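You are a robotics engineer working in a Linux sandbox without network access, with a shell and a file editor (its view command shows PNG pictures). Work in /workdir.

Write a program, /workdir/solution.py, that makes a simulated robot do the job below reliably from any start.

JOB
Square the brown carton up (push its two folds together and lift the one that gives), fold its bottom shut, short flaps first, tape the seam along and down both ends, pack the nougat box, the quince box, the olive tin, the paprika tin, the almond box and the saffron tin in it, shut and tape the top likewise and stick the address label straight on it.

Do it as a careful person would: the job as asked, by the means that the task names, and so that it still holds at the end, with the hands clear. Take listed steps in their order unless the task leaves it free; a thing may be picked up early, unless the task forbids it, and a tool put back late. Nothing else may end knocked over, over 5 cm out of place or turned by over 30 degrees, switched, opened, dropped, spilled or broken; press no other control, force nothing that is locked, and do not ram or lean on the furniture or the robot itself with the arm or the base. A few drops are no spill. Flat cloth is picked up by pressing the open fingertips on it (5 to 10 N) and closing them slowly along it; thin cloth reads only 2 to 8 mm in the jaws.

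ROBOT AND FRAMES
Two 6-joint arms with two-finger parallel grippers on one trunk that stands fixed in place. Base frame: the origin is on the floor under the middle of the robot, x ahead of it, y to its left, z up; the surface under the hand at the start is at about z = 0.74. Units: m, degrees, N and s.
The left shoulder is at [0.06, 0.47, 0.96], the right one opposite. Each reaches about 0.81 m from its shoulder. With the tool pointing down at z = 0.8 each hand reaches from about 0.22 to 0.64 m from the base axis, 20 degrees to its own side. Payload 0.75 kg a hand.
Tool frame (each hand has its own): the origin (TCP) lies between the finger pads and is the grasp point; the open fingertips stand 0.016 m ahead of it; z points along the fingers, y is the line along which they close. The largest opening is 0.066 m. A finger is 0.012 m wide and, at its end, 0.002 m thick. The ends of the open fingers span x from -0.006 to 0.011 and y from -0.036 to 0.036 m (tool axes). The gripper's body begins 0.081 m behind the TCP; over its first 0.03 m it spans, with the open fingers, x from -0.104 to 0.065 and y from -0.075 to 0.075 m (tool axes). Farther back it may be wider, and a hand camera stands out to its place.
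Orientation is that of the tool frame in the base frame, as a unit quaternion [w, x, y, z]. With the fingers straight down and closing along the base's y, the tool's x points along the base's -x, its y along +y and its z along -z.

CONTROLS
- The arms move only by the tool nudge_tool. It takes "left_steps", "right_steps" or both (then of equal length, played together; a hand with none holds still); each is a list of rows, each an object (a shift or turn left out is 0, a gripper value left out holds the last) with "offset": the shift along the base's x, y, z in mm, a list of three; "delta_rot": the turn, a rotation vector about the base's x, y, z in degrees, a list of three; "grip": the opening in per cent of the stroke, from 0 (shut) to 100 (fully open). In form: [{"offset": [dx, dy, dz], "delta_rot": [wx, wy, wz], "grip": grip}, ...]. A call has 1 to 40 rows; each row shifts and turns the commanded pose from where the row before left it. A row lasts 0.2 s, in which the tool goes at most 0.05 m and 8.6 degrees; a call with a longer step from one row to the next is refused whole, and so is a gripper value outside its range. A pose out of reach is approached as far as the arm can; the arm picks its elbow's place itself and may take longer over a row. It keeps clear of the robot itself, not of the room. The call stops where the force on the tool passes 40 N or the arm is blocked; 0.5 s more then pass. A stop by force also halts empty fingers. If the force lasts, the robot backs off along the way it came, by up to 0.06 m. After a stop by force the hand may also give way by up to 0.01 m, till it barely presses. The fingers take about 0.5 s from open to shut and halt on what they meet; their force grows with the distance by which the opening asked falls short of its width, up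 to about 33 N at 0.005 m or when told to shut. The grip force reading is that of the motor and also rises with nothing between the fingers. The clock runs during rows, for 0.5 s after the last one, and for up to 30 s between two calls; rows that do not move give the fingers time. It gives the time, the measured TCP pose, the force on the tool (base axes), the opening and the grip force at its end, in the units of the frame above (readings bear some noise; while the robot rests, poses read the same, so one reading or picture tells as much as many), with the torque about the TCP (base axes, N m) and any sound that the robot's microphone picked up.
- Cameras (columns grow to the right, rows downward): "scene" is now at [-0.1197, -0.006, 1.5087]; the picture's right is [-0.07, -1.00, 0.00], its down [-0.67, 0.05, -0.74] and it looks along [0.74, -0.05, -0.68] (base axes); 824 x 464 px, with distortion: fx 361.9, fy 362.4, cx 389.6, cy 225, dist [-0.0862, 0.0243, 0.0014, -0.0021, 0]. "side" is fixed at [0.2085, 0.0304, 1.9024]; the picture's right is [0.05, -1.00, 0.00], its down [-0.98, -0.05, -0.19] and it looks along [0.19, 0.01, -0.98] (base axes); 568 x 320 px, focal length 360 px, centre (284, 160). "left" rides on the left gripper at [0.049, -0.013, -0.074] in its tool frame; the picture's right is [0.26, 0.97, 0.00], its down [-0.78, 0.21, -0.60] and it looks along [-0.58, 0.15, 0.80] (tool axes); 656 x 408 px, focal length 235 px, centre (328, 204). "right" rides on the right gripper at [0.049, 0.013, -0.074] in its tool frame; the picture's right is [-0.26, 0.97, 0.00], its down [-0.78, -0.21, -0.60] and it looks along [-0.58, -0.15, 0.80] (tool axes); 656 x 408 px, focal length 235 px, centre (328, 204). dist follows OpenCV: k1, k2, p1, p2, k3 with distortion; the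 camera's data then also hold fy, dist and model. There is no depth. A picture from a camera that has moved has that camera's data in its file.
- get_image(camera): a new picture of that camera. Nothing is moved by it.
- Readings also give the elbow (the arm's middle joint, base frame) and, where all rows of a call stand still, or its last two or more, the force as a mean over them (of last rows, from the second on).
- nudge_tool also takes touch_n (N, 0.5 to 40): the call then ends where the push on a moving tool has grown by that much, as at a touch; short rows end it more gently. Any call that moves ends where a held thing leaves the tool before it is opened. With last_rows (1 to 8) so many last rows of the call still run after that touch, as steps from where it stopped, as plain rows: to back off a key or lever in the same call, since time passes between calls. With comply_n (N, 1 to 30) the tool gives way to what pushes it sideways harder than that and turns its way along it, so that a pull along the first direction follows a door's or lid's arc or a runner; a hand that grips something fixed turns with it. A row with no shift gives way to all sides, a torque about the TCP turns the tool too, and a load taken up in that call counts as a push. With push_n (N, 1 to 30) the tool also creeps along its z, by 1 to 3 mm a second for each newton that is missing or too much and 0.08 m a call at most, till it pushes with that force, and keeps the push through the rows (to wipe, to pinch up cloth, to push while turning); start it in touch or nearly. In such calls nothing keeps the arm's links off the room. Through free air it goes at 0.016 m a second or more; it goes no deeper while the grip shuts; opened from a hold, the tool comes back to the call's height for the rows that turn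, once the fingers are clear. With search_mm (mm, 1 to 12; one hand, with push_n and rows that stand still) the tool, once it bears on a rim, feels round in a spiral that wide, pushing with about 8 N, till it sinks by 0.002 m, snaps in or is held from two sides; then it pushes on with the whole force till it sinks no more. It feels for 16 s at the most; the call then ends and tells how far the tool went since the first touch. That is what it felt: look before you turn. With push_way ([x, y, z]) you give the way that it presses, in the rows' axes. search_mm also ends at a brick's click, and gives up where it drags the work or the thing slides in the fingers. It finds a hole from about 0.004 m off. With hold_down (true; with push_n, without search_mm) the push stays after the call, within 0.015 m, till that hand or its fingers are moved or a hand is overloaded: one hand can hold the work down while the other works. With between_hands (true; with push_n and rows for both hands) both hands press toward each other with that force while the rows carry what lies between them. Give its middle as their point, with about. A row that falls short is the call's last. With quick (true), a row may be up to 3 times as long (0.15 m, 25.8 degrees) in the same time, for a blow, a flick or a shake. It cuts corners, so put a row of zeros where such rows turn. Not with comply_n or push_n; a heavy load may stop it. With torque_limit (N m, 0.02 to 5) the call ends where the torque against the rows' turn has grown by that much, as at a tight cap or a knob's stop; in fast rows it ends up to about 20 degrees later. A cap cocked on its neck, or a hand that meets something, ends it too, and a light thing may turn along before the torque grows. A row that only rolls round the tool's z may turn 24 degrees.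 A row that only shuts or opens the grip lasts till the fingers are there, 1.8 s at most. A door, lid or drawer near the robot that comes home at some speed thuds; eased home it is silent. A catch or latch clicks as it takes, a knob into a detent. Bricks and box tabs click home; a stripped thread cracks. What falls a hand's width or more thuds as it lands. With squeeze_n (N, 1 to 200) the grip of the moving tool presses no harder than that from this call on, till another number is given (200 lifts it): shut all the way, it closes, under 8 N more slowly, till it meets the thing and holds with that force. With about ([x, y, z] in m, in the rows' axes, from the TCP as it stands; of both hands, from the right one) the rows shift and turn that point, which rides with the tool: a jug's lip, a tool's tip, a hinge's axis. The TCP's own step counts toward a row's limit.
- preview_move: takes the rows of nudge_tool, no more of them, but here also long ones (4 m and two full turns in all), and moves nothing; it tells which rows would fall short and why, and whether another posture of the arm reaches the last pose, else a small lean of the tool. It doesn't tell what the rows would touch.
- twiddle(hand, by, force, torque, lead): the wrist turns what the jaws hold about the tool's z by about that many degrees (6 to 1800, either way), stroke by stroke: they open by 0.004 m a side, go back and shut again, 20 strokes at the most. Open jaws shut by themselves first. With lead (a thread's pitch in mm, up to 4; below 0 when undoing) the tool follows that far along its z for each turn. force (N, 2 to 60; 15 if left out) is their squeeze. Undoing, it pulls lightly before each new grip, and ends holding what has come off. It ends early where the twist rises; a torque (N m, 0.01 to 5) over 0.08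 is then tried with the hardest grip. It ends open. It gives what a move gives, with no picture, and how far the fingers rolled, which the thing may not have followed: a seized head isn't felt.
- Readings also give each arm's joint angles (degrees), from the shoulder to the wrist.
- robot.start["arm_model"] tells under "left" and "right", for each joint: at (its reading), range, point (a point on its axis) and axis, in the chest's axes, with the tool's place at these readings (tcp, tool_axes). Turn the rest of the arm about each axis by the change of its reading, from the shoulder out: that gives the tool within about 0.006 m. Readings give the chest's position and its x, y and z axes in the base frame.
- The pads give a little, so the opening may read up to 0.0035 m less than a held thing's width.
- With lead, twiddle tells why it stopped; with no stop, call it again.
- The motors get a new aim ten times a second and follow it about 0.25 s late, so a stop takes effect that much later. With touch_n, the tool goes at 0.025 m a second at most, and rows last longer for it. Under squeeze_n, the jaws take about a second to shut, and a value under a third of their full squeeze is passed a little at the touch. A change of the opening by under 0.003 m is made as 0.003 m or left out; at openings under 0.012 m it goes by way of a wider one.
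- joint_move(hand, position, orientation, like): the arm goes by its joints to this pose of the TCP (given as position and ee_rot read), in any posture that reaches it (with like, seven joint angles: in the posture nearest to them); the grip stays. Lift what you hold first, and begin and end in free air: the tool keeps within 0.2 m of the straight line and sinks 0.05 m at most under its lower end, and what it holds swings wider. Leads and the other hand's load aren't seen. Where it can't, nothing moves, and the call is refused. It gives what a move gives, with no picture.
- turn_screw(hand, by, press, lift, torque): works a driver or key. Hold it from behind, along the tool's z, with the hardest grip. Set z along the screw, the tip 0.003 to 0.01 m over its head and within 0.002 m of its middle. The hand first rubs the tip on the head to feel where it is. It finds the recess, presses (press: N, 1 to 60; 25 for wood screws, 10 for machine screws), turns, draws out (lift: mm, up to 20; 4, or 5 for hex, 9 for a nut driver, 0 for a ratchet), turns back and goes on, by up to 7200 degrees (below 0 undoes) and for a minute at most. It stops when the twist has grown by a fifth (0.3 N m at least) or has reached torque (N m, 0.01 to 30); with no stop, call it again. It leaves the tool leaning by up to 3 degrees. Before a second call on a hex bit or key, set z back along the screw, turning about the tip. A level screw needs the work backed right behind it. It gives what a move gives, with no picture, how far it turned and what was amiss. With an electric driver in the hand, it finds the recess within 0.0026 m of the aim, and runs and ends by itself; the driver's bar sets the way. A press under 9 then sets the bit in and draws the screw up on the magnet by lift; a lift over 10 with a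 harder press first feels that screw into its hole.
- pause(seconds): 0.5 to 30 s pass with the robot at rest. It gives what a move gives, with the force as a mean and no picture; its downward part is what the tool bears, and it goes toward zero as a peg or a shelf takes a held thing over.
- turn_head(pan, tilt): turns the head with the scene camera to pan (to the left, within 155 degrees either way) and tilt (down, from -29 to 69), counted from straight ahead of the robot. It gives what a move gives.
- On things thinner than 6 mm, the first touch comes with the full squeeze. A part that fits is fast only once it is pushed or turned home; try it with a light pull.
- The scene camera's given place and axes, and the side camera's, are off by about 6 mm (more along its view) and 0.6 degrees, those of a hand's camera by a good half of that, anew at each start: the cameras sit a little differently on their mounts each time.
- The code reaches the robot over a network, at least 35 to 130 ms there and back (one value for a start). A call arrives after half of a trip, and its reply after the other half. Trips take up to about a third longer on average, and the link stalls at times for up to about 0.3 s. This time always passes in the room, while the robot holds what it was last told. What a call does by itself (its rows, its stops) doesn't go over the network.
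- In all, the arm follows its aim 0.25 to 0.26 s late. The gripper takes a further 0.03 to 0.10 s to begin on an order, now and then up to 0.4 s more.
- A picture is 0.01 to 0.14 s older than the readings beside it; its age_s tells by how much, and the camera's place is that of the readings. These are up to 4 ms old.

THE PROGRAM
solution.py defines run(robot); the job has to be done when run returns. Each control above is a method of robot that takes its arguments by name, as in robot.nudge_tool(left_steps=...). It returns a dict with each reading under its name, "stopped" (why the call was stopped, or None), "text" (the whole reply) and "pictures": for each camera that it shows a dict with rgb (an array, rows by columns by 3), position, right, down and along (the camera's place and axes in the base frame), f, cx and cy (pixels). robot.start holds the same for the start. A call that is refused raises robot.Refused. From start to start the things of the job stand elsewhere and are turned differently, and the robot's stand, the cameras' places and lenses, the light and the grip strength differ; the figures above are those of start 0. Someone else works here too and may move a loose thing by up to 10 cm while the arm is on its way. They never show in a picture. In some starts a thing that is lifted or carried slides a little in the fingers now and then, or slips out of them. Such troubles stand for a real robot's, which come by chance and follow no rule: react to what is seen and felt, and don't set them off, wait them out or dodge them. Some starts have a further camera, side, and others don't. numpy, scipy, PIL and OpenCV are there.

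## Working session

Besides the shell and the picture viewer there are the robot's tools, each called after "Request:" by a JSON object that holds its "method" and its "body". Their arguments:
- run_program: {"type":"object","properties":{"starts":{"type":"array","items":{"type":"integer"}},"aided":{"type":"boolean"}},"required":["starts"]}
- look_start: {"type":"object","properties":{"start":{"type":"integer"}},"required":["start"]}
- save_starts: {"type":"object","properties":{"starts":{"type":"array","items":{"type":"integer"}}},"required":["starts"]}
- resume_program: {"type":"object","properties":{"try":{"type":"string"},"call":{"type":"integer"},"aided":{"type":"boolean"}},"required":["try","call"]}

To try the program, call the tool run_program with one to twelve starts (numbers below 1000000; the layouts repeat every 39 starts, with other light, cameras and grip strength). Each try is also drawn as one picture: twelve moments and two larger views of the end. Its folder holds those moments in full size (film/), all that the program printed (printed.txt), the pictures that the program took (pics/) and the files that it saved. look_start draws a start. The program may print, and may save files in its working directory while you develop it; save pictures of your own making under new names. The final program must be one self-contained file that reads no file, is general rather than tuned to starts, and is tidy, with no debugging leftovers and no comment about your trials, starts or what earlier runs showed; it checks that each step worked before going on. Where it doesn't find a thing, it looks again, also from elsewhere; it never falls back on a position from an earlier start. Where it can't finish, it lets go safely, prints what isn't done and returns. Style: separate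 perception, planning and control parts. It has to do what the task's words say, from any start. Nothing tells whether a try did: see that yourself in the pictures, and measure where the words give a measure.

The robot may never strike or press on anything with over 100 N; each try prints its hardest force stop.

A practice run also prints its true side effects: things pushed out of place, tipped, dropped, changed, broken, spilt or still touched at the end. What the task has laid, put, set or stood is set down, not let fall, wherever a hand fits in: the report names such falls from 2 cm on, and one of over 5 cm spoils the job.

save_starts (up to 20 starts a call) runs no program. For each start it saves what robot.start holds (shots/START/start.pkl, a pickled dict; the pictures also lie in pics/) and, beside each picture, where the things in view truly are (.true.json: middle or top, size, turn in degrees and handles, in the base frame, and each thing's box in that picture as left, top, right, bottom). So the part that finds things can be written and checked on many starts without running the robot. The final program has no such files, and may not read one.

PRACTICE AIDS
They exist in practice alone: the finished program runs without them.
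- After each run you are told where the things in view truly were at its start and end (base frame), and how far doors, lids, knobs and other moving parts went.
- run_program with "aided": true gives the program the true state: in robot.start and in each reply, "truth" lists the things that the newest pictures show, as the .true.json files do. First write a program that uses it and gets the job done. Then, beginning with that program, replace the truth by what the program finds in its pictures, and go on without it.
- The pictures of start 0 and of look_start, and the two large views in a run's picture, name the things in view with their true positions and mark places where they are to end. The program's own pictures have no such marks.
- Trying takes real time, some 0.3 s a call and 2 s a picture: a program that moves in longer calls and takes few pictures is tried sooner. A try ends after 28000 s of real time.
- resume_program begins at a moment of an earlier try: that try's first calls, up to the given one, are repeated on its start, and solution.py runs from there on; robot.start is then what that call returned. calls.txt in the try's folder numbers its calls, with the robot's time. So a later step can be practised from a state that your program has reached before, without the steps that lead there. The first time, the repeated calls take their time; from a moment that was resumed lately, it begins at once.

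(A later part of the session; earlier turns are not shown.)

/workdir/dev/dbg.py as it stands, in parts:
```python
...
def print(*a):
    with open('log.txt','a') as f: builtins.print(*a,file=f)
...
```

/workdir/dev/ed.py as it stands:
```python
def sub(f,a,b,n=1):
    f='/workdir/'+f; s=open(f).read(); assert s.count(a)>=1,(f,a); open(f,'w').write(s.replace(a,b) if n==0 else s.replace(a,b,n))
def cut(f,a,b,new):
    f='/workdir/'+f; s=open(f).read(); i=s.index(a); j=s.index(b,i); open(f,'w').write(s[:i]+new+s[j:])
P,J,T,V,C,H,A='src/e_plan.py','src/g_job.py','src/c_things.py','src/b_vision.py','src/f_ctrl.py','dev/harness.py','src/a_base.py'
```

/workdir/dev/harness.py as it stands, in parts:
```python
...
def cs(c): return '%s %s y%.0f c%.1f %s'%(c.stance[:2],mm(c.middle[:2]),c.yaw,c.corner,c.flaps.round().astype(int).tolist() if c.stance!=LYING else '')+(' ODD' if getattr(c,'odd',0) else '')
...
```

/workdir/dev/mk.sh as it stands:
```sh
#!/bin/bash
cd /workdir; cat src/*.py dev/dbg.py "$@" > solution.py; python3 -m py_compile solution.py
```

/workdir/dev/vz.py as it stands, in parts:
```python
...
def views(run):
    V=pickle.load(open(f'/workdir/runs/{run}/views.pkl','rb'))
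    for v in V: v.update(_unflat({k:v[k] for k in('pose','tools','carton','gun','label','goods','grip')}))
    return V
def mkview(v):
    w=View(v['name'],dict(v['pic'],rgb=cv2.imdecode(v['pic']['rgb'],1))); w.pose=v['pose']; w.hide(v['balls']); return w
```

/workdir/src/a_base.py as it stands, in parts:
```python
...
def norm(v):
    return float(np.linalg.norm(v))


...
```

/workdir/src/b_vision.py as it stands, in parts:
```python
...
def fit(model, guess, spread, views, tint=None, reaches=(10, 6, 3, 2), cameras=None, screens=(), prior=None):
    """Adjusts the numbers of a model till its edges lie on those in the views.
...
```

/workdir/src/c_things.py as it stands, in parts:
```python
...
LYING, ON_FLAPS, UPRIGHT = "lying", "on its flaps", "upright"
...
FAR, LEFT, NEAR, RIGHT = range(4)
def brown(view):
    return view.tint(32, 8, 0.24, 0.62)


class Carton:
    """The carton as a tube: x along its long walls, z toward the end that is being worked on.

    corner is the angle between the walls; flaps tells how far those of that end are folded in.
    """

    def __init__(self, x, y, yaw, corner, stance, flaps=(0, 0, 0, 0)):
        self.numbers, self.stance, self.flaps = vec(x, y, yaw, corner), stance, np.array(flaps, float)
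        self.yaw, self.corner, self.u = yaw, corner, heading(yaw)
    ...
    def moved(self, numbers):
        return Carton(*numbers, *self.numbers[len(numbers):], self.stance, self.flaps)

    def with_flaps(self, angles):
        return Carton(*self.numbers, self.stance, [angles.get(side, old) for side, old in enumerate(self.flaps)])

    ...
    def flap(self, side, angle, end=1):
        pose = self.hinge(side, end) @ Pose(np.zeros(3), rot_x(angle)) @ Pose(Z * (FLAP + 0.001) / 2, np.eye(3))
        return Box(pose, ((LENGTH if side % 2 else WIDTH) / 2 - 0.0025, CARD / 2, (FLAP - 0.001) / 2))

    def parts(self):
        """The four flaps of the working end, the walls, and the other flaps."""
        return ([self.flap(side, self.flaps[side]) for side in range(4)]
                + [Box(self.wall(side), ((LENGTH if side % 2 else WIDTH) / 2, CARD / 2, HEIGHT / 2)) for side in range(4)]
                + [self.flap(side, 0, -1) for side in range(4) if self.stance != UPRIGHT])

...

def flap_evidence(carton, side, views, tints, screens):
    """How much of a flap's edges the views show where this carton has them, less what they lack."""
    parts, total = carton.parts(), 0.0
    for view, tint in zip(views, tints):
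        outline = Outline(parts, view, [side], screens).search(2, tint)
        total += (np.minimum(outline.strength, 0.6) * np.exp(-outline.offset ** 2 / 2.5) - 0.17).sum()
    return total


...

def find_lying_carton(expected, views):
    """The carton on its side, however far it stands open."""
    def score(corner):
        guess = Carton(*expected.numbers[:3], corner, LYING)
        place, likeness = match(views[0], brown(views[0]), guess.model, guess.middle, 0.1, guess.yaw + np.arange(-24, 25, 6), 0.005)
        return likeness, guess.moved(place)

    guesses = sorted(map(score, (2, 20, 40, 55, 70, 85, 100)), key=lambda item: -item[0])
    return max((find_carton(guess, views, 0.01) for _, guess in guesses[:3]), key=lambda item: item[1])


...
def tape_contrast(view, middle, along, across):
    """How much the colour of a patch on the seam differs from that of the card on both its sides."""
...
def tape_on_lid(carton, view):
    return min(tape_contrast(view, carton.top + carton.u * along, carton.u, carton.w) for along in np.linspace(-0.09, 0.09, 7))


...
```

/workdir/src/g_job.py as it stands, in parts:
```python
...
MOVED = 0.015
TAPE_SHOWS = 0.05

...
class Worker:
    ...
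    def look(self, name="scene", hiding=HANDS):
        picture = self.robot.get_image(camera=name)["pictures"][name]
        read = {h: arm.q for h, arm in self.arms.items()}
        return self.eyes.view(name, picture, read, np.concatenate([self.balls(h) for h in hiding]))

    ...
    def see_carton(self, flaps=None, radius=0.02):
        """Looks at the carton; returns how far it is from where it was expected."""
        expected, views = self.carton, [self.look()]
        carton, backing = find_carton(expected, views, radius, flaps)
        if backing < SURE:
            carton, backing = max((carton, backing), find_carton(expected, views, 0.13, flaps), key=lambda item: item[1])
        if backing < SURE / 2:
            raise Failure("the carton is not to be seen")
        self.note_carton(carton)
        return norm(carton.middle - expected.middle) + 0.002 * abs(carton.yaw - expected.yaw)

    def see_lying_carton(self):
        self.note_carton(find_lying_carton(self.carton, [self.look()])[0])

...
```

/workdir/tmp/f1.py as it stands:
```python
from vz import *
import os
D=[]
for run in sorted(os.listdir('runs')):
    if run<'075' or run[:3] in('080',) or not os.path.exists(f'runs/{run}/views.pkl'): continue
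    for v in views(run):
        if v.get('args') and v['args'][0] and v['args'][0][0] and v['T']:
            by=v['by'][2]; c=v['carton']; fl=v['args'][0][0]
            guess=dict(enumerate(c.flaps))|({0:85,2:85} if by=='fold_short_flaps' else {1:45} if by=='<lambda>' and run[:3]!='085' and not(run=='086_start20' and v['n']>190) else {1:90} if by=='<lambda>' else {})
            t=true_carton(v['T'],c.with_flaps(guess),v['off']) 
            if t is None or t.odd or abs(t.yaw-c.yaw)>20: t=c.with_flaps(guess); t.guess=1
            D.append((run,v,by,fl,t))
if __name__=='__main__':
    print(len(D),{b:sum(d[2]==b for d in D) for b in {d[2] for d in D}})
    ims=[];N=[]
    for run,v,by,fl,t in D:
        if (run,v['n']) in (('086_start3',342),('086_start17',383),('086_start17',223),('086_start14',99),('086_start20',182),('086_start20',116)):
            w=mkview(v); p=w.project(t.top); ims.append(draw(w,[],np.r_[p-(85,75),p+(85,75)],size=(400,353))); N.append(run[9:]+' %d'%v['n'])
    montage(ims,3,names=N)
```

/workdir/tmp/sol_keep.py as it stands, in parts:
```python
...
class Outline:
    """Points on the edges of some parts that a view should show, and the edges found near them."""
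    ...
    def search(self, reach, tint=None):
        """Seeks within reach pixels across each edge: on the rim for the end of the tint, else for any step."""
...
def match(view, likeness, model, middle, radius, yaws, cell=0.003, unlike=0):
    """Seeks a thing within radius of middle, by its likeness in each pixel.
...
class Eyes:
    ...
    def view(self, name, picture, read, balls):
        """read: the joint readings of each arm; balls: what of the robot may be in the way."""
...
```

```bash
cd /workdir && export PYTHONPATH=dev:tmp:$PYTHONPATH OMP_NUM_THREADS=1; cat > tmp/e.py <<'E'
from ed import *
sub(T,'''class Carton:''','''def card(view):
    """Once the carton stands open, the faces that look up may be bleached by the light."""
    return view.tint(34, 9, 0.16, 0.64)


class Carton:''')
sub(T,'''                + [self.flap(side, 0, -1) for side in range(4) if self.stance != UPRIGHT])''','''                + ([self.flap(side, 90, -1) for side in (LEFT, RIGHT)] if self.stance == UPRIGHT else
                   [self.flap(side, 0, -1) for side in range(4)]))''')
cut(T,"def flap_evidence(","def find_lying_carton",'''def evidence(carton, view, tint):
    """How much of this carton's edges the view shows, less what it lacks; edges that coincide count once."""
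    outline = Outline(carton.parts(), view).search(2, tint)
    _, cell, crowd = np.unique(np.int32(outline.uv // 3), axis=0, return_inverse=True, return_counts=True)
    return ((np.minimum(outline.strength, 0.6) * np.exp(-outline.offset ** 2 / 2.5) - 0.12) / crowd[cell.ravel()]).sum()


def find_carton(expected, view, radius, flaps=None):
    """The carton within radius of where it is expected, and how sure that is.

    flaps: for each side whose flap may have moved, the least and the greatest angle.
    """
    colour = brown if expected.corner < 15 else card
    tint, flaps, turn = colour(view), flaps or {}, min(90, 15 + 400 * radius)
    place, _ = match(view, tint, expected.model, expected.middle, radius, expected.yaw + np.arange(-turn, turn + 1, 4), 0.004)
    x, _ = fit(expected.model, np.r_[place, expected.corner], (0.008, 0.008, 4, 1.5), [view], colour, (6, 4, 3))
    carton = expected.moved(x)
    spread = np.r_[0.004, 0.004, 2, 1.5, [5 if side in flaps else 2 for side in range(4)]]
    for _ in range(2 if flaps else 1):
        for side, (least, most) in flaps.items():
            carton = max((carton.with_flaps({side: a}) for a in np.arange(most, least - 1, -4)),
                         key=lambda c: evidence(c, view, tint) - 0.02 * abs(c.flaps[side] - expected.flaps[side]))
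        x, backing = fit(lambda x: Carton(*x[:4], expected.stance, x[4:]).parts(), np.r_[carton.numbers, carton.flaps],
                         spread, [view], colour, (3, 2, 2), prior=np.r_[carton.numbers[:3], expected.corner, carton.flaps])
        carton = Carton(*x[:4], expected.stance, x[4:])
    return carton, backing


''')
sub(T,"def find_lying_carton(expected, views):","def find_lying_carton(expected, view):")
sub(T,"match(views[0], brown(views[0]), guess.model","match(view, brown(view), guess.model")
sub(T,"find_carton(guess, views, 0.01)","find_carton(guess, view, 0.01)")
sub(T,"    return min(tape_contrast(view, carton.top + carton.u * along, carton.u, carton.w) for along in np.linspace(-0.09, 0.09, 7))","""    \"\"\"Glare may hide a part of it.\"\"\"
    return np.median([tape_contrast(view, carton.top + carton.u * along, carton.u, carton.w) for along in np.linspace(-0.09, 0.09, 7)])""")
sub(J,'''        expected, views = self.carton, [self.look()]
        carton, backing = find_carton(expected, views, radius, flaps)''','''        expected, view = self.carton, self.look()
        carton, backing = find_carton(expected, view, radius, flaps)''')
sub(J,"find_carton(expected, views, 0.13, flaps)","find_carton(expected, view, 0.13, flaps)")
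sub(J,"find_lying_carton(self.carton, [self.look()])","find_lying_carton(self.carton, self.look())")
sub(J,"TAPE_SHOWS = 0.05","TAPE_SHOWS = 0.04")
E
python3 tmp/e.py; cat > tmp/f4.py <<'E'
from f1 import *
t0=time.time()
for run,v,by,fl,t in D[int(sys.argv[1])::2]:
    if run[:3]=='085' and v['n']>260 or run=='086_start20' and v['n']>300: continue
    e=v['carton']; e=e.with_flaps({1:90}) if by=='tape' else e
    c,b=find_carton(e,mkview(v),v['args'][0][1] if len(v['args'][0])>1 else .02,fl)
    bad=norm(t.middle-c.middle)>.005 or abs(t.yaw-c.yaw)>3 or abs(t.corner-c.corner)>3 or np.abs(t.flaps-c.flaps).max()>7
    if bad: print(run,v['n'],by[:6],cs(t),'|',cs(c),'%.2f'%b,'guess' if hasattr(t,'guess') else '')
print('time',time.time()-t0)
E
(python3 tmp/f4.py 0 >tmp/o1 & python3 tmp/f4.py 1 >tmp/o2; wait) 2>&1 | grep -v "Warn\|A=np"; cat tmp/o1 tmp/o2
```

```text
085_start3 185 tape on [356, -70] y33 c87.7 [90, 89, 90, 90] | on [356, -71] y32 c88.5 [90, 10, 90, 88] 0.75 
086_start17 187 tape on [360, -52] y34 c88.7 [90, 90, 90, 90] | on [359, -53] y33 c89.3 [90, 10, 90, 89] 0.73 
086_start17 223 splay up [371, 0] y29 c91.3 [3, -71, -3, -74] | up [369, 0] y28 c92.0 [2, -67, -4, -43] 0.90 
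086_start17 368 fold_s up [370, 1] y29 c91.3 [85, -71, 85, -74] | up [368, 0] y28 c91.8 [84, -67, 35, -76] 0.99 
086_start20 182 tape on [358, -51] y34 c87.2 [90, 89, 90, 90] | on [354, -53] y34 c89.2 [90, 67, 90, 82] 0.85 
086_start20 256 tape on [357, -50] y34 c87.2 [90, 90, 90, 90] | on [354, -52] y34 c88.9 [90, 67, 90, 82] 0.90 
086_start3 191 tape on [356, -56] y33 c88.0 [90, 90, 90, 90] | on [355, -58] y33 c88.9 [90, 10, 90, 85] 0.81 
086_start3 357 fold_s up [369, -26] y27 c92.0 [85, -72, 85, -71] | up [368, -27] y27 c92.1 [84, -71, 38, -71] 0.99 guess
time 15.146266460418701
085_start3 200 <lambd on [356, -70] y33 c87.7 [90, 90, 90, 90] | on [355, -70] y33 c88.1 [90, 83, 90, 89] 0.78 
086_start17 353 fold_s up [370, 1] y29 c91.3 [85, -71, 85, -74] | up [369, 1] y28 c91.1 [84, -68, 33, -76] 0.99 
086_start17 383 fold_s up [370, 1] y29 c91.3 [85, -71, 85, -74] | up [368, 0] y28 c91.8 [83, -67, 35, -76] 0.97 
086_start20 194 <lambd on [358, -51] y34 c87.2 [90, 90, 90, 90] | on [356, -54] y32 c89.9 [90, 79, 90, 90] 0.77 
086_start20 266 <lambd on [357, -50] y34 c87.2 [90, 90, 90, 90] | on [351, -49] y35 c88.2 [90, 58, 90, 90] 0.72 
086_start3 342 fold_s up [370, -28] y27 c92.3 [85, -70, 85, -74] | up [368, -27] y28 c92.2 [84, -70, 38, -73] 0.98 guess
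086_start3 372 fold_s up [369, -26] y27 c92.0 [85, -72, 85, -71] | up [368, -27] y27 c92.2 [85, -70, 38, -71] 0.99 guess
time 10.932475328445435
```

```bash
cd /workdir && wc -l src/*.py dev/*.py && cat mk.sh && cat src/g_job.py
```

```text
   224 src/a_base.py
   344 src/b_vision.py
   352 src/c_things.py
    90 src/d_eyes.py
   583 src/e_plan.py
   253 src/f_ctrl.py
   651 src/g_job.py
    13 dev/ana.py
    59 dev/calfit.py
    27 dev/camfit.py
    12 dev/crop.py
    95 dev/dbg.py
    64 dev/dry.py
     0 dev/dry_extra.py
     5 dev/ed.py
   143 dev/harness.py
    36 dev/kin.py
    14 dev/lay.py
    35 dev/lib0.py
    85 dev/lib1.py
    43 dev/mock.py
    13 dev/mont.py
     5 dev/st.py
    19 dev/top.py
    36 dev/vis0.py
    51 dev/vz.py
  3252 total
#!/bin/bash
# mk.sh "UNTIL=..;RESUME=('run',call);TRUTH=..;VERBOSE=.."
cd /workdir; (cat src/*.py dev/harness.py; echo "UNTIL=99;RESUME=None;TRUTH=1;VERBOSE=1"; echo "$1") > solution.py; python3 -m pyflakes solution.py 2>/dev/null | grep -v "imported but\|redefinition" ; python3 -c "compile(open('solution.py').read(),'s','exec')"


# ======================================================================================
# Control: moving about, looking, and keeping track of the things
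# ======================================================================================

SURE = 0.45
MOVED = 0.015
TAPE_SHOWS = 0.04


class Slipped(Failure):
    """A thing no longer sits in the hand as it should."""


class Worker:
    """The robot with its eyes, and what it knows of the room."""

    def __init__(self, robot):
        self.robot, self.body, self.eyes, self.room = robot, Body(robot), Eyes(robot.start), Room()
        self.arms = self.body.arms
        self.loads = dict.fromkeys(HANDS)
        self.carton = self.gun = self.label = None
        self.goods = {}

    def balls(self, hand):
        arm = self.arms[hand]
        return arm_balls(hand, arm.q + arm.zero, arm.opening, self.loads[hand])

    def gap_at(self, hand, but=(), opening=None):
        """A function that tells how much room a list of postures of this arm has."""
        other, opening = self.balls(OTHER[hand]), self.arms[hand].opening if opening is None else opening

        def gap(postures):
            balls = np.concatenate([arm_balls(hand, q, opening, self.loads[hand]) for q in postures])
            return min(self.room.gaps(balls, but).min(), 1 if OTHER[hand] in but else between(balls, other).min())
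        return gap

    def go_to(self, hand, q, opening=None, **options):
        """Takes an arm round everything to this posture."""
        arm = self.arms[hand]
        gap_at = self.gap_at(hand, opening=max(arm.opening, opening or 0))
        for _ in range(3):
            way = route(hand, arm.wanted + arm.zero, q, gap_at)
            if self.carrying(self.body.travel({hand: way}, grip=None if opening is None else {hand: opening}, **options)):
                return
        raise Failure(f"the {hand} arm is held up on its way")

    def park(self, *hands):
        for hand in hands:
            self.go_to(hand, PARK[hand])

    def approach(self, hand, strokes, opening=None, flips=(False,), but=()):
        """Takes the hand to the start of the best of these strokes; returns which that is."""
        gap_at = self.gap_at(hand, ("carton", "table", *but), opening)
        margin, index, q = best_stroke(hand, strokes, gap_at, self.arms[hand].q, flips)
        if margin < -25:
            raise Failure(f"the {hand} hand has no room to work")
        self.go_to(hand, q, opening)
        return index

    def line_up(self, plan, see, openings, flips=None, but=()):
        """Takes the hands to where their strokes begin, and looks whether the thing is still in its place.

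        plan() gives the strokes that each hand may choose from; see() tells how far the thing has moved.
        """
        for _ in range(4):
            ways = plan()
            chosen = {h: self.approach(h, strokes, openings[h], (flips or {}).get(h, (False,)), (*ways, *but))
                      for h, strokes in ways.items()}
            if see() < MOVED:
                return {h: strokes[chosen[h]] for h, strokes in plan().items()}
        raise Failure("the thing does not stay in its place")

    def follow(self, strokes, first=0, last=None, **options):
        """Goes through some stops of each hand's stroke; False if the hands were held up."""
        stops = {h: stroke[first:last] for h, stroke in strokes.items()}
        return self.carrying(self.body.move({h: [pose for pose, _ in s] for h, s in stops.items()},
                                            {h: [push for _, push in s] for h, s in stops.items()}, **options))

    def carrying(self, outcome):
        """Passes the outcome of a move on, unless a hand has lost its load in it."""
        for hand, arm in self.arms.items():
            if self.loads[hand] is not None and (arm.opening < 0.012 or not outcome and self.body.grip(hand, 0) < 0.012):
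                self.loads[hand] = None
                raise Slipped(f"the {hand} hand has lost what it held")
        return outcome

    def work(self, strokes, first=0, last=None, step=0.008, **options):
        """Likewise, in touch with something."""
        return self.follow(strokes, first, last, step=step, free=False, **options)

    def back_off(self, hand, *offsets):
        """The hand stops pressing and goes through these offsets from where it is."""
        return self.follow({hand: [stop(self.arms[hand].goal + offset) for offset in (0 * Z, *offsets)]}, step=0.015)

    def hold(self, seconds):
        self.body.take(self.robot.pause(seconds=seconds))

    def look(self, name="scene", hiding=HANDS):
        picture = self.robot.get_image(camera=name)["pictures"][name]
        read = {h: arm.q for h, arm in self.arms.items()}
        return self.eyes.view(name, picture, read, np.concatenate([self.balls(h) for h in hiding]))

    def look_closely(self, hand, points, height=0.2, offsets=(0.05, 0.12), aside=0):
        """A picture of these points by the hand's camera."""
        postures = viewpoints(hand, self.eyes.mounts[hand], np.atleast_2d(points), (height, height + 0.05), offsets,
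                              self.gap_at(hand), aside)
        if not postures:
            raise Failure(f"the {hand} camera finds no place to look from")
        self.go_to(hand, min(postures, key=lambda q: norm(q - self.arms[hand].q)), rest=1)
        return self.look(hand)

    def seek(self, name, find, view, hand, middle):
        """What find makes of the view or, if that is not sure, of what the hand sees from above."""
        thing, score = find(view)
        for height in (0.33, 0.24):
            if score < SURE:
                thing, score = max((thing, score), find(self.look_closely(hand, middle, height)), key=lambda item: item[1])
        if score < SURE / 2:
            raise Failure(f"the {name} is not to be seen")
        return thing

    def note_carton(self, carton):
        self.carton, self.room.things["carton"] = carton, carton.parts()

    def note_gun(self, gun):
        self.gun, self.room.things["gun"] = gun, whole_gun(gun)

    def note_feeder(self, parts):
        self.label, self.room.things["feeder"] = parts[0], parts

    def note_goods(self, name, box):
        self.goods[name], self.room.things[name] = box, [box]

    def see_carton(self, flaps=None, radius=0.02):
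        """Looks at the carton; returns how far it is from where it was expected."""
        expected, view = self.carton, self.look()
        carton, backing = find_carton(expected, view, radius, flaps)
        if backing < SURE:
            carton, backing = max((carton, backing), find_carton(expected, view, 0.13, flaps), key=lambda item: item[1])
        if backing < SURE / 2:
            raise Failure("the carton is not to be seen")
        self.note_carton(carton)
        return norm(carton.middle - expected.middle) + 0.002 * abs(carton.yaw - expected.yaw)

    def see_lying_carton(self):
        self.note_carton(find_lying_carton(self.carton, self.look())[0])

    def see_gun(self):
        expected = self.gun @ GUN_CENTRE
        gun, score = find_gun(self.look(), expected, 0.13)
        self.look("right")
        if norm(gun @ GUN_CENTRE - expected) < 0.025 or score < SURE:
            return 0
        self.note_gun(gun)
        self.see_gun_closely()
        return norm(gun @ GUN_CENTRE - expected)

    def see_gun_closely(self):
        for _ in range(3):
            middle, view = self.gun @ GUN_CENTRE, self.look_closely("right", self.gun @ GUN_BALLS[:, :3], 0.22)
            gun, backing = gun_close_up(self.gun, view)
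            if backing > SURE:
                return self.note_gun(gun)
            self.park("right")
            self.note_gun(self.seek("tape gun", lambda v: find_gun(v, middle, 0.2), self.look(), "right", middle))

    def see_goods(self, name):
        expected = self.goods[name]
        others = [box for other, box in self.goods.items() if other != name]
        box, score = box_close_up(expected, self.look("left"), others)
        if score < SURE:
            box, score = find_goods(name, self.look(), expected.pose.p, 0.15, expected.pose.p[2] - expected.half[2])
        self.note_goods(name, box)
        return norm(box.pose.p - expected.pose.p) + 0.0005 * abs(wrap(yaw_of(box.pose) - yaw_of(expected.pose), 180))

    def see_feeder(self):
        expected = self.label
        view = self.look_closely("right", expected.pose.p, 0.2)
        self.note_feeder(self.seek("label feeder", lambda v: find_feeder([v], expected.pose.p, 0.13), view, "right", expected.pose.p))
        return norm(self.label.pose.p - expected.pose.p)

    def see_gun_in_hand(self, on_lid=False):
        """Notes how the gun sits in the jaws now; raises Slipped if it cannot be worked with like that."""
        arm = self.arms["right"]
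        gun, score = find_held_gun(arm.pose @ self.grip.inverse(), self.grip.p, self.look(hiding=("left",)), self.carton.parts())
        if score > 0.5:
            gap = gun.p[2] - self.carton.top[2] - ROLLER
            self.grip = (gun - Z * min(gap, 0.004) * on_lid).inverse() @ arm.pose
        if self.grip.p[2] > GUN_GRIP.p[2] + 0.014 or self.grip.gap(GUN_GRIP)[1] > 16:
            raise Slipped("the tape gun has slid in the hand")


# ======================================================================================
# Control: the steps of the job
# ======================================================================================

def one_way(strokes):
    return {hand: [stroke] for hand, stroke in strokes.items()}


def both(opening):
    return dict.fromkeys(HANDS, opening)


class Job(Worker):
    """Each step checks its own result, and raises Failure if it cannot be had."""

    def survey(self):
        """Finds the things, and from the flat carton the errors of cameras and joints."""
        self.room.things["unknown"] = [block((0, -1, 0), (1, 1, 0.82))]
        self.park(*HANDS)
        self.body.take(self.robot.turn_head(pan=0, tilt=52))
        view = self.look()
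        for _ in range(3):
            carton, backing = find_flat_carton(view)
            if backing < SURE / 2:
                raise Failure("the flat carton is not to be seen")
            views = [view] + [v for hand in HANDS for v in self.look_around(hand, carton.middle)] + [self.look()]
            view = views[-1]
            if norm(find_flat_carton(view)[0].middle - carton.middle) < 0.004:
                break
        carton, _ = self.eyes.calibrate(carton, views)
        turned = by_its_creases(carton, views)
        self.note_carton(carton if turned is carton else self.eyes.calibrate(turned, views)[0])
        for hand in HANDS:
            self.arms[hand].zero = self.eyes.zero(hand)
        self.find_the_rest(self.look())
        del self.room.things["unknown"]
        self.see_gun_closely()
        self.gun_home, self.grip = self.gun, GUN_GRIP
        self.park(*HANDS)

    def look_around(self, hand, target):
        postures = viewpoints(hand, self.eyes.mounts[hand], target[None], (0.26, 0.34), (0.08, 0.2), self.gap_at(hand))
        views = []
        for q in shortest_tour(self.arms[hand].q, self.eyes.telling_postures(hand, postures[::len(postures) // 60 or 1], 8)):
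            self.go_to(hand, q, rest=1)
            views.append(self.look(hand))
        self.park(hand)
        return views

    def find_the_rest(self, view):
        leaflet, score = find_leaflet(view)
        if score > 0.6:
            self.room.things["leaflet"] = leaflet
        board = self.room.things["board"] = self.seek("board", find_board, view, "left", vec(0.48, 0.38, TABLE))
        middle = board[0].pose.p
        for name in GOODS:
            self.note_goods(name, self.seek(name, lambda v: find_goods(name, v, middle, 0.17, TABLE + BOARD[2]), view, "left", middle))
        middle = vec(0.43, -0.28, TABLE)
        self.note_gun(self.seek("tape gun", lambda v: find_gun(v, middle, 0.22), view, "right", middle))
        middle = vec(0.48, -0.45, TABLE)
        self.note_feeder(self.seek("label feeder", lambda v: find_feeder([v], middle, 0.18), view, "right", middle))

    def lay_ready(self):
        """Drags the flat carton to where both its folds can be pushed."""
        for _ in range(7):
            self.note_carton(self.carton.moved((*self.carton.numbers[:2], wrap(self.carton.yaw + 90) - 90)))
            goal = squaring_place(self.room, self.carton)
            if goal is self.carton:
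                return

            def next_place():
                return part_way(self.carton, goal, 50 / max(abs(goal.yaw - self.carton.yaw), 50))

            strokes = self.line_up(lambda: one_way(dragging(self.carton, next_place())), self.see_carton, both(0))
            self.follow(strokes, 1, 2)
            self.work(strokes, 2, -2)
            self.follow(strokes, -2)
            self.note_carton(next_place())
            self.see_carton(radius=0.06)

    def square_up(self):
        for _ in range(5):
            if self.carton.corner < 25:
                self.lay_ready()
                self.pop_open()
            else:
                self.take_folds()
            self.overbend(12)
            self.see_lying_carton()
            if self.carton.corner > 85:
                return
        raise Failure("the carton does not stay square")

    def pop_open(self):
        strokes = self.line_up(lambda: one_way(popping(self.carton)), self.see_carton, both(0.066))
        self.follow(strokes, 1, 2)
        self.body.settle(*HANDS)
        self.follow(strokes, 2, 3)
        self.work(strokes, 3, 5, step=0.005)
        span = norm(self.arms["left"].pose.p - self.arms["right"].pose.p)
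        for i in range(5, len(strokes["left"])):
            self.work(strokes, i, i + 1, step=0.005)
            if norm(self.arms["left"].pose.p - self.arms["right"].pose.p) < span - 0.008:
                break
        self.work(squeezing(self.carton, [(35, 0.003, 6), (45, 0.003, 5)]), turn=3)

    def take_folds(self):
        def plan():
            strokes = squeezing(self.carton, [(self.carton.corner, lead, 0) for lead in (-0.025, 0.002)])
            return {hand: [led_in(stroke, Z * 0.05)] for hand, stroke in strokes.items()}
< truncated lines 336-352 >
...elf.room, self.carton)
        strokes = self.line_up(lambda: {"right": standing_up(self.carton, goal)}, self.see_carton, {"right": 0.04})
        self.follow(strokes, 1, 2, step=0.015)
        self.work(strokes, 2, 3, step=0.005, grip={"right": 0}, rest=2)
        self.work(strokes, 3, -1, step=0.03)
        self.body.grip("right", 0.03)
        self.follow(strokes, -1)
        self.note_carton(goal)
        self.park("right")
        self.see_carton(radius=0.04)

    def fold_short_flaps(self):
        opening = 0.03 if self.carton.stance == ON_FLAPS else 0
        for _ in range(3):
            strokes = self.line_up(lambda: {h: [overfolding(self.carton, h, short_side(self.carton, h))] for h in HANDS},
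                                   self.see_carton, both(opening))
            self.follow(strokes, 1, 2)
            self.body.settle(*HANDS)
            self.work(strokes, 2, 9, step=0.006)
            self.body.insist(*HANDS)
            self.hold(15)
            self.work(strokes, 9, -1, step=0.01)
            self.follow(strokes, -1)
            self.note_carton(self.carton.with_flaps({FAR: 80, NEAR: 80}))
            self.park(*HANDS)
            self.see_carton({FAR: (-20, 100), NEAR: (-20, 100)})
            if min(self.carton.flaps[[FAR, NEAR]]) > 81:
                return
        raise Failure("the short flaps do not stay folded")

    def shift_to(self, goal):
        for _ in range(4):
            self.note_carton(self.carton.facing(goal.yaw))
            if norm(self.carton.middle - goal.middle) < 0.012 and abs(self.carton.yaw - goal.yaw) < 5:
                return
            strokes = self.line_up(lambda: {"left": shifting(self.carton, goal)}, self.see_carton, {"left": 0.03})
            self.follow(strokes, 1, 2)
            self.body.grip("left", 0, squeeze_n=200)
            self.work(strokes, 2, -1, step=0.015)
            self.body.grip("left", 0.03)
            self.follow(strokes, -1)
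            self.note_carton(self.carton.moved(goal.numbers[:3]))
            self.park("left")
            self.see_carton(radius=0.04)
        raise Failure("the carton does not come to its place")

    def shut_bottom(self):
        self.fold_short_flaps()
        self.shift_to(bottom_station(self.room))
        self.shut_long_flaps()

    def shut_long_flaps(self):
        """Leaves the left hand holding both down."""
        strokes = self.line_up(lambda: {h: closing(self.carton, h) for h in HANDS}, self.see_carton, both(0))
        self.follow(strokes, 1, 3)
        self.body.settle(*HANDS)
        self.work(strokes, 3)
        self.note_carton(self.carton.with_flaps(dict.fromkeys(range(4), 90)))
        left = self.arms["left"].goal
        self.follow({"left": [stop(left + flap_arc(self.carton, a) + Z * 0.02 * (a < 30)) for a in (70, 45, 20)]}, step=0.012)
        self.note_carton(self.carton.with_flaps({LEFT: 35}))
        strokes = self.line_up(lambda: {"left": [spanning(self.carton)]}, lambda: self.see_carton({LEFT: (-20, 90)}),
                               {"left": 0.066}, but=("right",))
        self.follow(strokes, 1, 2)
        self.body.settle("left")
        self.work(strokes, 2)
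        self.note_carton(self.carton.with_flaps({LEFT: 90}))
        self.back_off("right", Z * 0.05 - self.carton.w * 0.04, Z * 0.08 - self.carton.w * 0.1)
        self.see_carton()

    def take_gun(self):
        strokes = self.line_up(lambda: {"right": [fetching_gun(self.gun, GUN_GRIP)]}, self.see_gun, {"right": 0.036},
                               {"right": (False, True)}, ("gun",))
        self.follow(strokes, 1, 2)
        self.body.settle("right")
        self.follow(strokes, 2, 3, step=0.012)
        self.body.settle("right")
        self.body.grip("right", 0, squeeze_n=200)
        self.grip, self.loads["right"] = GUN_GRIP - X * GUN_SAG, GUN_LOAD
        del self.room.things["gun"]
        self.work(strokes, 3, step=0.02)

    def put_gun_down(self):
        """Lays the gun in its place, if it is still in the hand, and looks where it lies."""
        arm = self.arms["right"]
        with contextlib.suppress(Slipped):
            if self.loads["right"] is not None:
                strokes = {"right": fetching_gun(self.gun_home, self.grip + X * GUN_SAG)[::-1]}
                self.approach("right", [strokes["right"]], flips=(False, True))
                self.follow(strokes, 1, 2)
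                self.body.settle("right")
                self.work(strokes, 2, 4, step=0.006)
        self.loads["right"] = None
        gun = arm.pose @ self.grip.inverse()
        self.note_gun(lying_gun((*(gun @ GUN_CENTRE)[:2], yaw_of(gun))))
        self.body.grip("right", 0.036)
        self.follow({"right": [stop(arm.goal - arm.goal.R[:, 2] * back + Z * up) for back, up in ((0.035, 0), (0.06, 0.03))]})
        self.see_gun_closely()

    def put_gun_back(self):
        for _ in range(4):
            self.put_gun_down()
            if norm(self.gun @ GUN_CENTRE - self.gun_home @ GUN_CENTRE) < 0.03 and self.gun.gap(self.gun_home)[1] < 18:
                return self.park("right")
            with contextlib.suppress(Slipped):
                self.take_gun()
        raise Failure("the tape gun does not come back to its place")

    def roll(self, leg, lead=0, step=0.008):
        holding = self.arms["left"].pose.p
        self.work({"right": taping(self.carton, self.grip, leg, lead=lead)}, step=step)
        if norm(self.arms["left"].pose.p - holding) > 0.012:
            raise Slipped("the carton has given way under the tape gun")

    def steer(self, leg):
        """Puts the roller where this leg ends, however the gun has moved in the jaws."""
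        for _ in range(3):
            self.see_gun_in_hand()
            end = taping(self.carton, self.grip, leg)[-1:]
            if norm((end[0][0] @ self.grip.inverse()).p - (self.arms["right"].pose @ self.grip.inverse()).p) < 0.006:
                return
            self.work({"right": end})

    def press_on(self, legs, way, force=3.6):
        """Leads the roller into an end of the carton, so that the wrist feels it all along; returns how far it is led."""
        arm, lead = self.arms["right"], 0.009
        free, lever = arm.twist, cross((arm.pose @ self.grip.inverse()).p - arm.pose.p, way) @ arm.pose.R[:, 2]
        for leg in legs:
            for _ in range(4):
                self.roll(leg, lead)
                lack = force - (free - arm.twist) / lever
                if -2.5 < lack < 0.8 or lack > 0 and lead > 0.018:
                    break
                lead += np.clip(lack / 350, -0.004, 0.005)
        return lead

    def ready_gun(self):
        """Brings the gun over the far end, with a new grip if it slides on the way."""
        for _ in range(5):
            try:
                self.take_gun()
                self.approach("right", [taping(self.carton, self.grip, *TAPING)], but=("left",))
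                self.body.settle("right")
                return self.steer("over the far end")
            except Slipped:
                self.put_gun_down()
        raise Failure("the tape gun does not stay in the hand")

    def lay_tape(self):
        """One strip, without lifting the roller."""
        self.roll("behind the far end", step=0.015)
        self.steer("behind the far end")
        self.roll("up the far end", self.press_on(["onto the far end"], -self.carton.u))
        self.roll("to the left hand")
        self.see_gun_in_hand(True)
        self.pin()
        for leg in ("past the middle", "to the near edge"):
            self.roll(leg)
            self.see_gun_in_hand(True)
        self.roll("round the near edge")
        self.steer("round the near edge")
        self.press_on([("near end", depth) for depth in NEAR_DEPTHS], self.carton.u)
        self.roll("off", step=0.015)

    def tape(self):
        for _ in range(4):
            self.ready_gun()
            try:
                self.lay_tape()
            except Slipped:
                with contextlib.suppress(Slipped):
                    self.lift_gun_off()
            self.back_off("left", self.carton.w * 0.04 + Z * 0.04)
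            self.park("left")
            self.put_gun_back()
            self.see_carton(dict.fromkeys((LEFT, RIGHT), (10, 90)), 0.04)
            if self.is_taped():
                return
            self.shut_long_flaps()
        raise Failure("the tape does not take")

    def lift_gun_off(self):
        roller = (self.arms["right"].pose @ self.grip.inverse()).p - self.carton.top
        out = self.carton.u * np.sign(roller @ self.carton.u) * 0.012 * (roller[2] < 0)
        self.back_off("right", out, out + Z * (0.06 - roller[2]))

    def is_taped(self):
        c, view = self.carton, self.look()
        if min(tape_on_lid(c, view), tape_on_end(c, view, NEAR)) < TAPE_SHOWS:
            return False
        view = self.look_closely("left", c.top + c.u * 0.109 - Z * 0.025, 0.08, (0.02, 0.05), c.u * 0.14 + c.w * 0.07)
        self.park("left")
        return tape_on_end(c, view, FAR) > TAPE_SHOWS

    def pin(self):
        """The left hand makes way for the tape gun."""
        left = self.arms["left"].goal
        self.follow({"left": [stop(left), stop(left + Z * 0.015 + self.carton.w * 0.03), pinning(self.carton)[0]]})
        self.body.grip("left", 0.012)
        self.see_carton()
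        self.work({"left": pinning(self.carton)}, 1)

    def turn_over(self):
        goal = top_station(self.room, self.carton)
        strokes = self.line_up(lambda: one_way(turning_over(self.carton, goal)), self.see_carton,
                               {"left": 0.066, "right": 0}, {"left": (True,)})
        self.follow(strokes, 1, 2)
        self.body.settle(*HANDS)
        self.work(strokes, 2, 4, step=0.004)
        self.work(strokes, 4, -3, step=0.012, turn=5)
        self.follow(strokes, -3)
        self.note_carton(Carton(*goal.numbers[:3], 180 - self.carton.corner, UPRIGHT))
        self.park(*HANDS)
        self.see_carton(dict.fromkeys(range(4), (-24, 24)), 0.04)

    def splay(self):
        strokes = self.line_up(lambda: {h: [splaying(self.carton, h)] for h in HANDS}, self.see_carton, both(0.03))
        self.follow(strokes, 1, 2)
        self.body.settle(*HANDS)
        self.work(strokes, 2, 11)
        self.body.insist(*HANDS)
        self.hold(4)
        self.work(strokes, 11, -1, step=0.012)
        self.follow(strokes, -1)
        self.note_carton(self.carton.with_flaps({LEFT: -73, RIGHT: -73}))
        self.park(*HANDS)
        self.see_carton({LEFT: (-110, 20), RIGHT: (-110, 20)})

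    def take_goods(self, name):
        width = 2 * self.goods[name].half[1]
        strokes = self.line_up(lambda: {"left": picking(name, self.goods[name])}, lambda: self.see_goods(name),
                               {"left": min(width + 0.018, 0.066)}, but=(name,))
        self.follow(strokes, 1, 2)
        self.body.settle("left")
        self.follow(strokes, 2, 3, step=0.012)
        self.body.grip("left", 0, squeeze_n=10)
        self.loads["left"] = goods_load(name, self.goods[name].half)
        del self.room.things[name]
        self.follow(strokes, 3, step=0.02)

    def stow(self, name):
        half = self.goods[name].half
        strokes = self.line_up(lambda: {"left": [stowing(name, half, self.carton)]}, self.see_carton, {"left": None})
        self.body.settle("left")
        self.follow(strokes, 1, 2, step=0.02)
        self.work(strokes, 2, 4, step=0.01)
        self.loads["left"] = None
        self.body.grip("left", 2 * half[1] + 0.008)
        self.follow(strokes, 4, step=0.02)
        del self.goods[name]
        self.look("left")

    def find_dropped(self, name):
        """It may have come to lie on any face."""
        under = self.arms["left"].pose.p
        self.back_off("left", Z * 0.03)
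        self.park("left")
        view, (long, wide, high) = self.look(), GOODS[name][0]
        found = [find_goods(name, view, under, 0.2, TABLE + foot, (max(a, b), min(a, b), c))
                 for foot in (0, BOARD[2]) for a, b, c in ((long, wide, high), (long, high, wide), (wide, high, long))]
        box, score = max(found, key=lambda item: item[1])
        if score < SURE:
            raise Failure(f"the {name} is lost")
        self.note_goods(name, box)

    def pack(self, name):
        for _ in range(4):
            try:
                self.take_goods(name)
                return self.stow(name)
            except Slipped:
                self.find_dropped(name)
        raise Failure(f"the {name} does not stay in the hand")

    def pack_all(self):
        self.splay()
        for name in GOODS:
            self.pack(name)
        self.park("left")

    def shut_top(self):
        self.fold_short_flaps()
        self.shut_long_flaps()

    def stick_label(self):
        self.see_feeder()
        strokes = self.line_up(lambda: {"right": peeling(self.label)}, lambda: 0, {"right": 0.03}, {"right": (False, True)}, ("feeder",))
        self.follow(strokes, 1, 2)
        self.body.settle("right")
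        self.look("right")
        self.follow(strokes, 2, 3, step=0.01)
        self.body.settle("right")
        self.body.grip("right", 0, squeeze_n=200)
        self.work(strokes, 3, 4, step=0.006)
        self.follow(strokes, 4, step=0.015)
        self.look("right")
        self.look()
        side = np.sign(self.arms["right"].pose.R[2, 1])
        strokes = self.line_up(lambda: {"right": [laying(self.carton, side)]}, self.see_carton, {"right": None}, {"right": (False, True)})
        self.follow(strokes, 1, 2)
        self.body.settle("right")
        self.work(strokes, 2, 6, step=0.005)
        self.approach("left", [dabbing(self.carton, 0.02)], 0.02, but=("right",))
        self.work({"left": dabbing(self.carton, 0.02)}, 1, 4, step=0.005)
        self.body.grip("right", 0.008)
        self.work(strokes, 6, 7, step=0.005)
        self.follow(strokes, 7)
        self.work({"left": dabbing(self.carton, 0.02)}, 4)
        for along in (-0.03, 0, 0.035):
            self.work({"left": dabbing(self.carton, along)}, 1)
        self.follow({"left": dabbing(self.carton, 0.035)}, 0, 1)
        self.park(*HANDS)
        self.look()

    def steps(self):
        return [("finding the things", self.survey), ("squaring the carton up", self.square_up),
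                ("standing it bottom up", self.stand_up), ("folding the bottom shut", self.shut_bottom),
                ("taping the bottom", self.tape), ("turning the carton over", self.turn_over),
                ("packing the goods", self.pack_all), ("folding the top shut", self.shut_top),
                ("taping the top", self.tape), ("sticking the label on", self.stick_label)]


def run(robot):
    job = Job(robot)
    steps = job.steps()
    try:
        while steps:
            steps[0][1]()
            del steps[0]
    except Failure as failure:
        print(f"Stopped because {failure}. Not done: {', '.join(name for name, _ in steps)}.")
```

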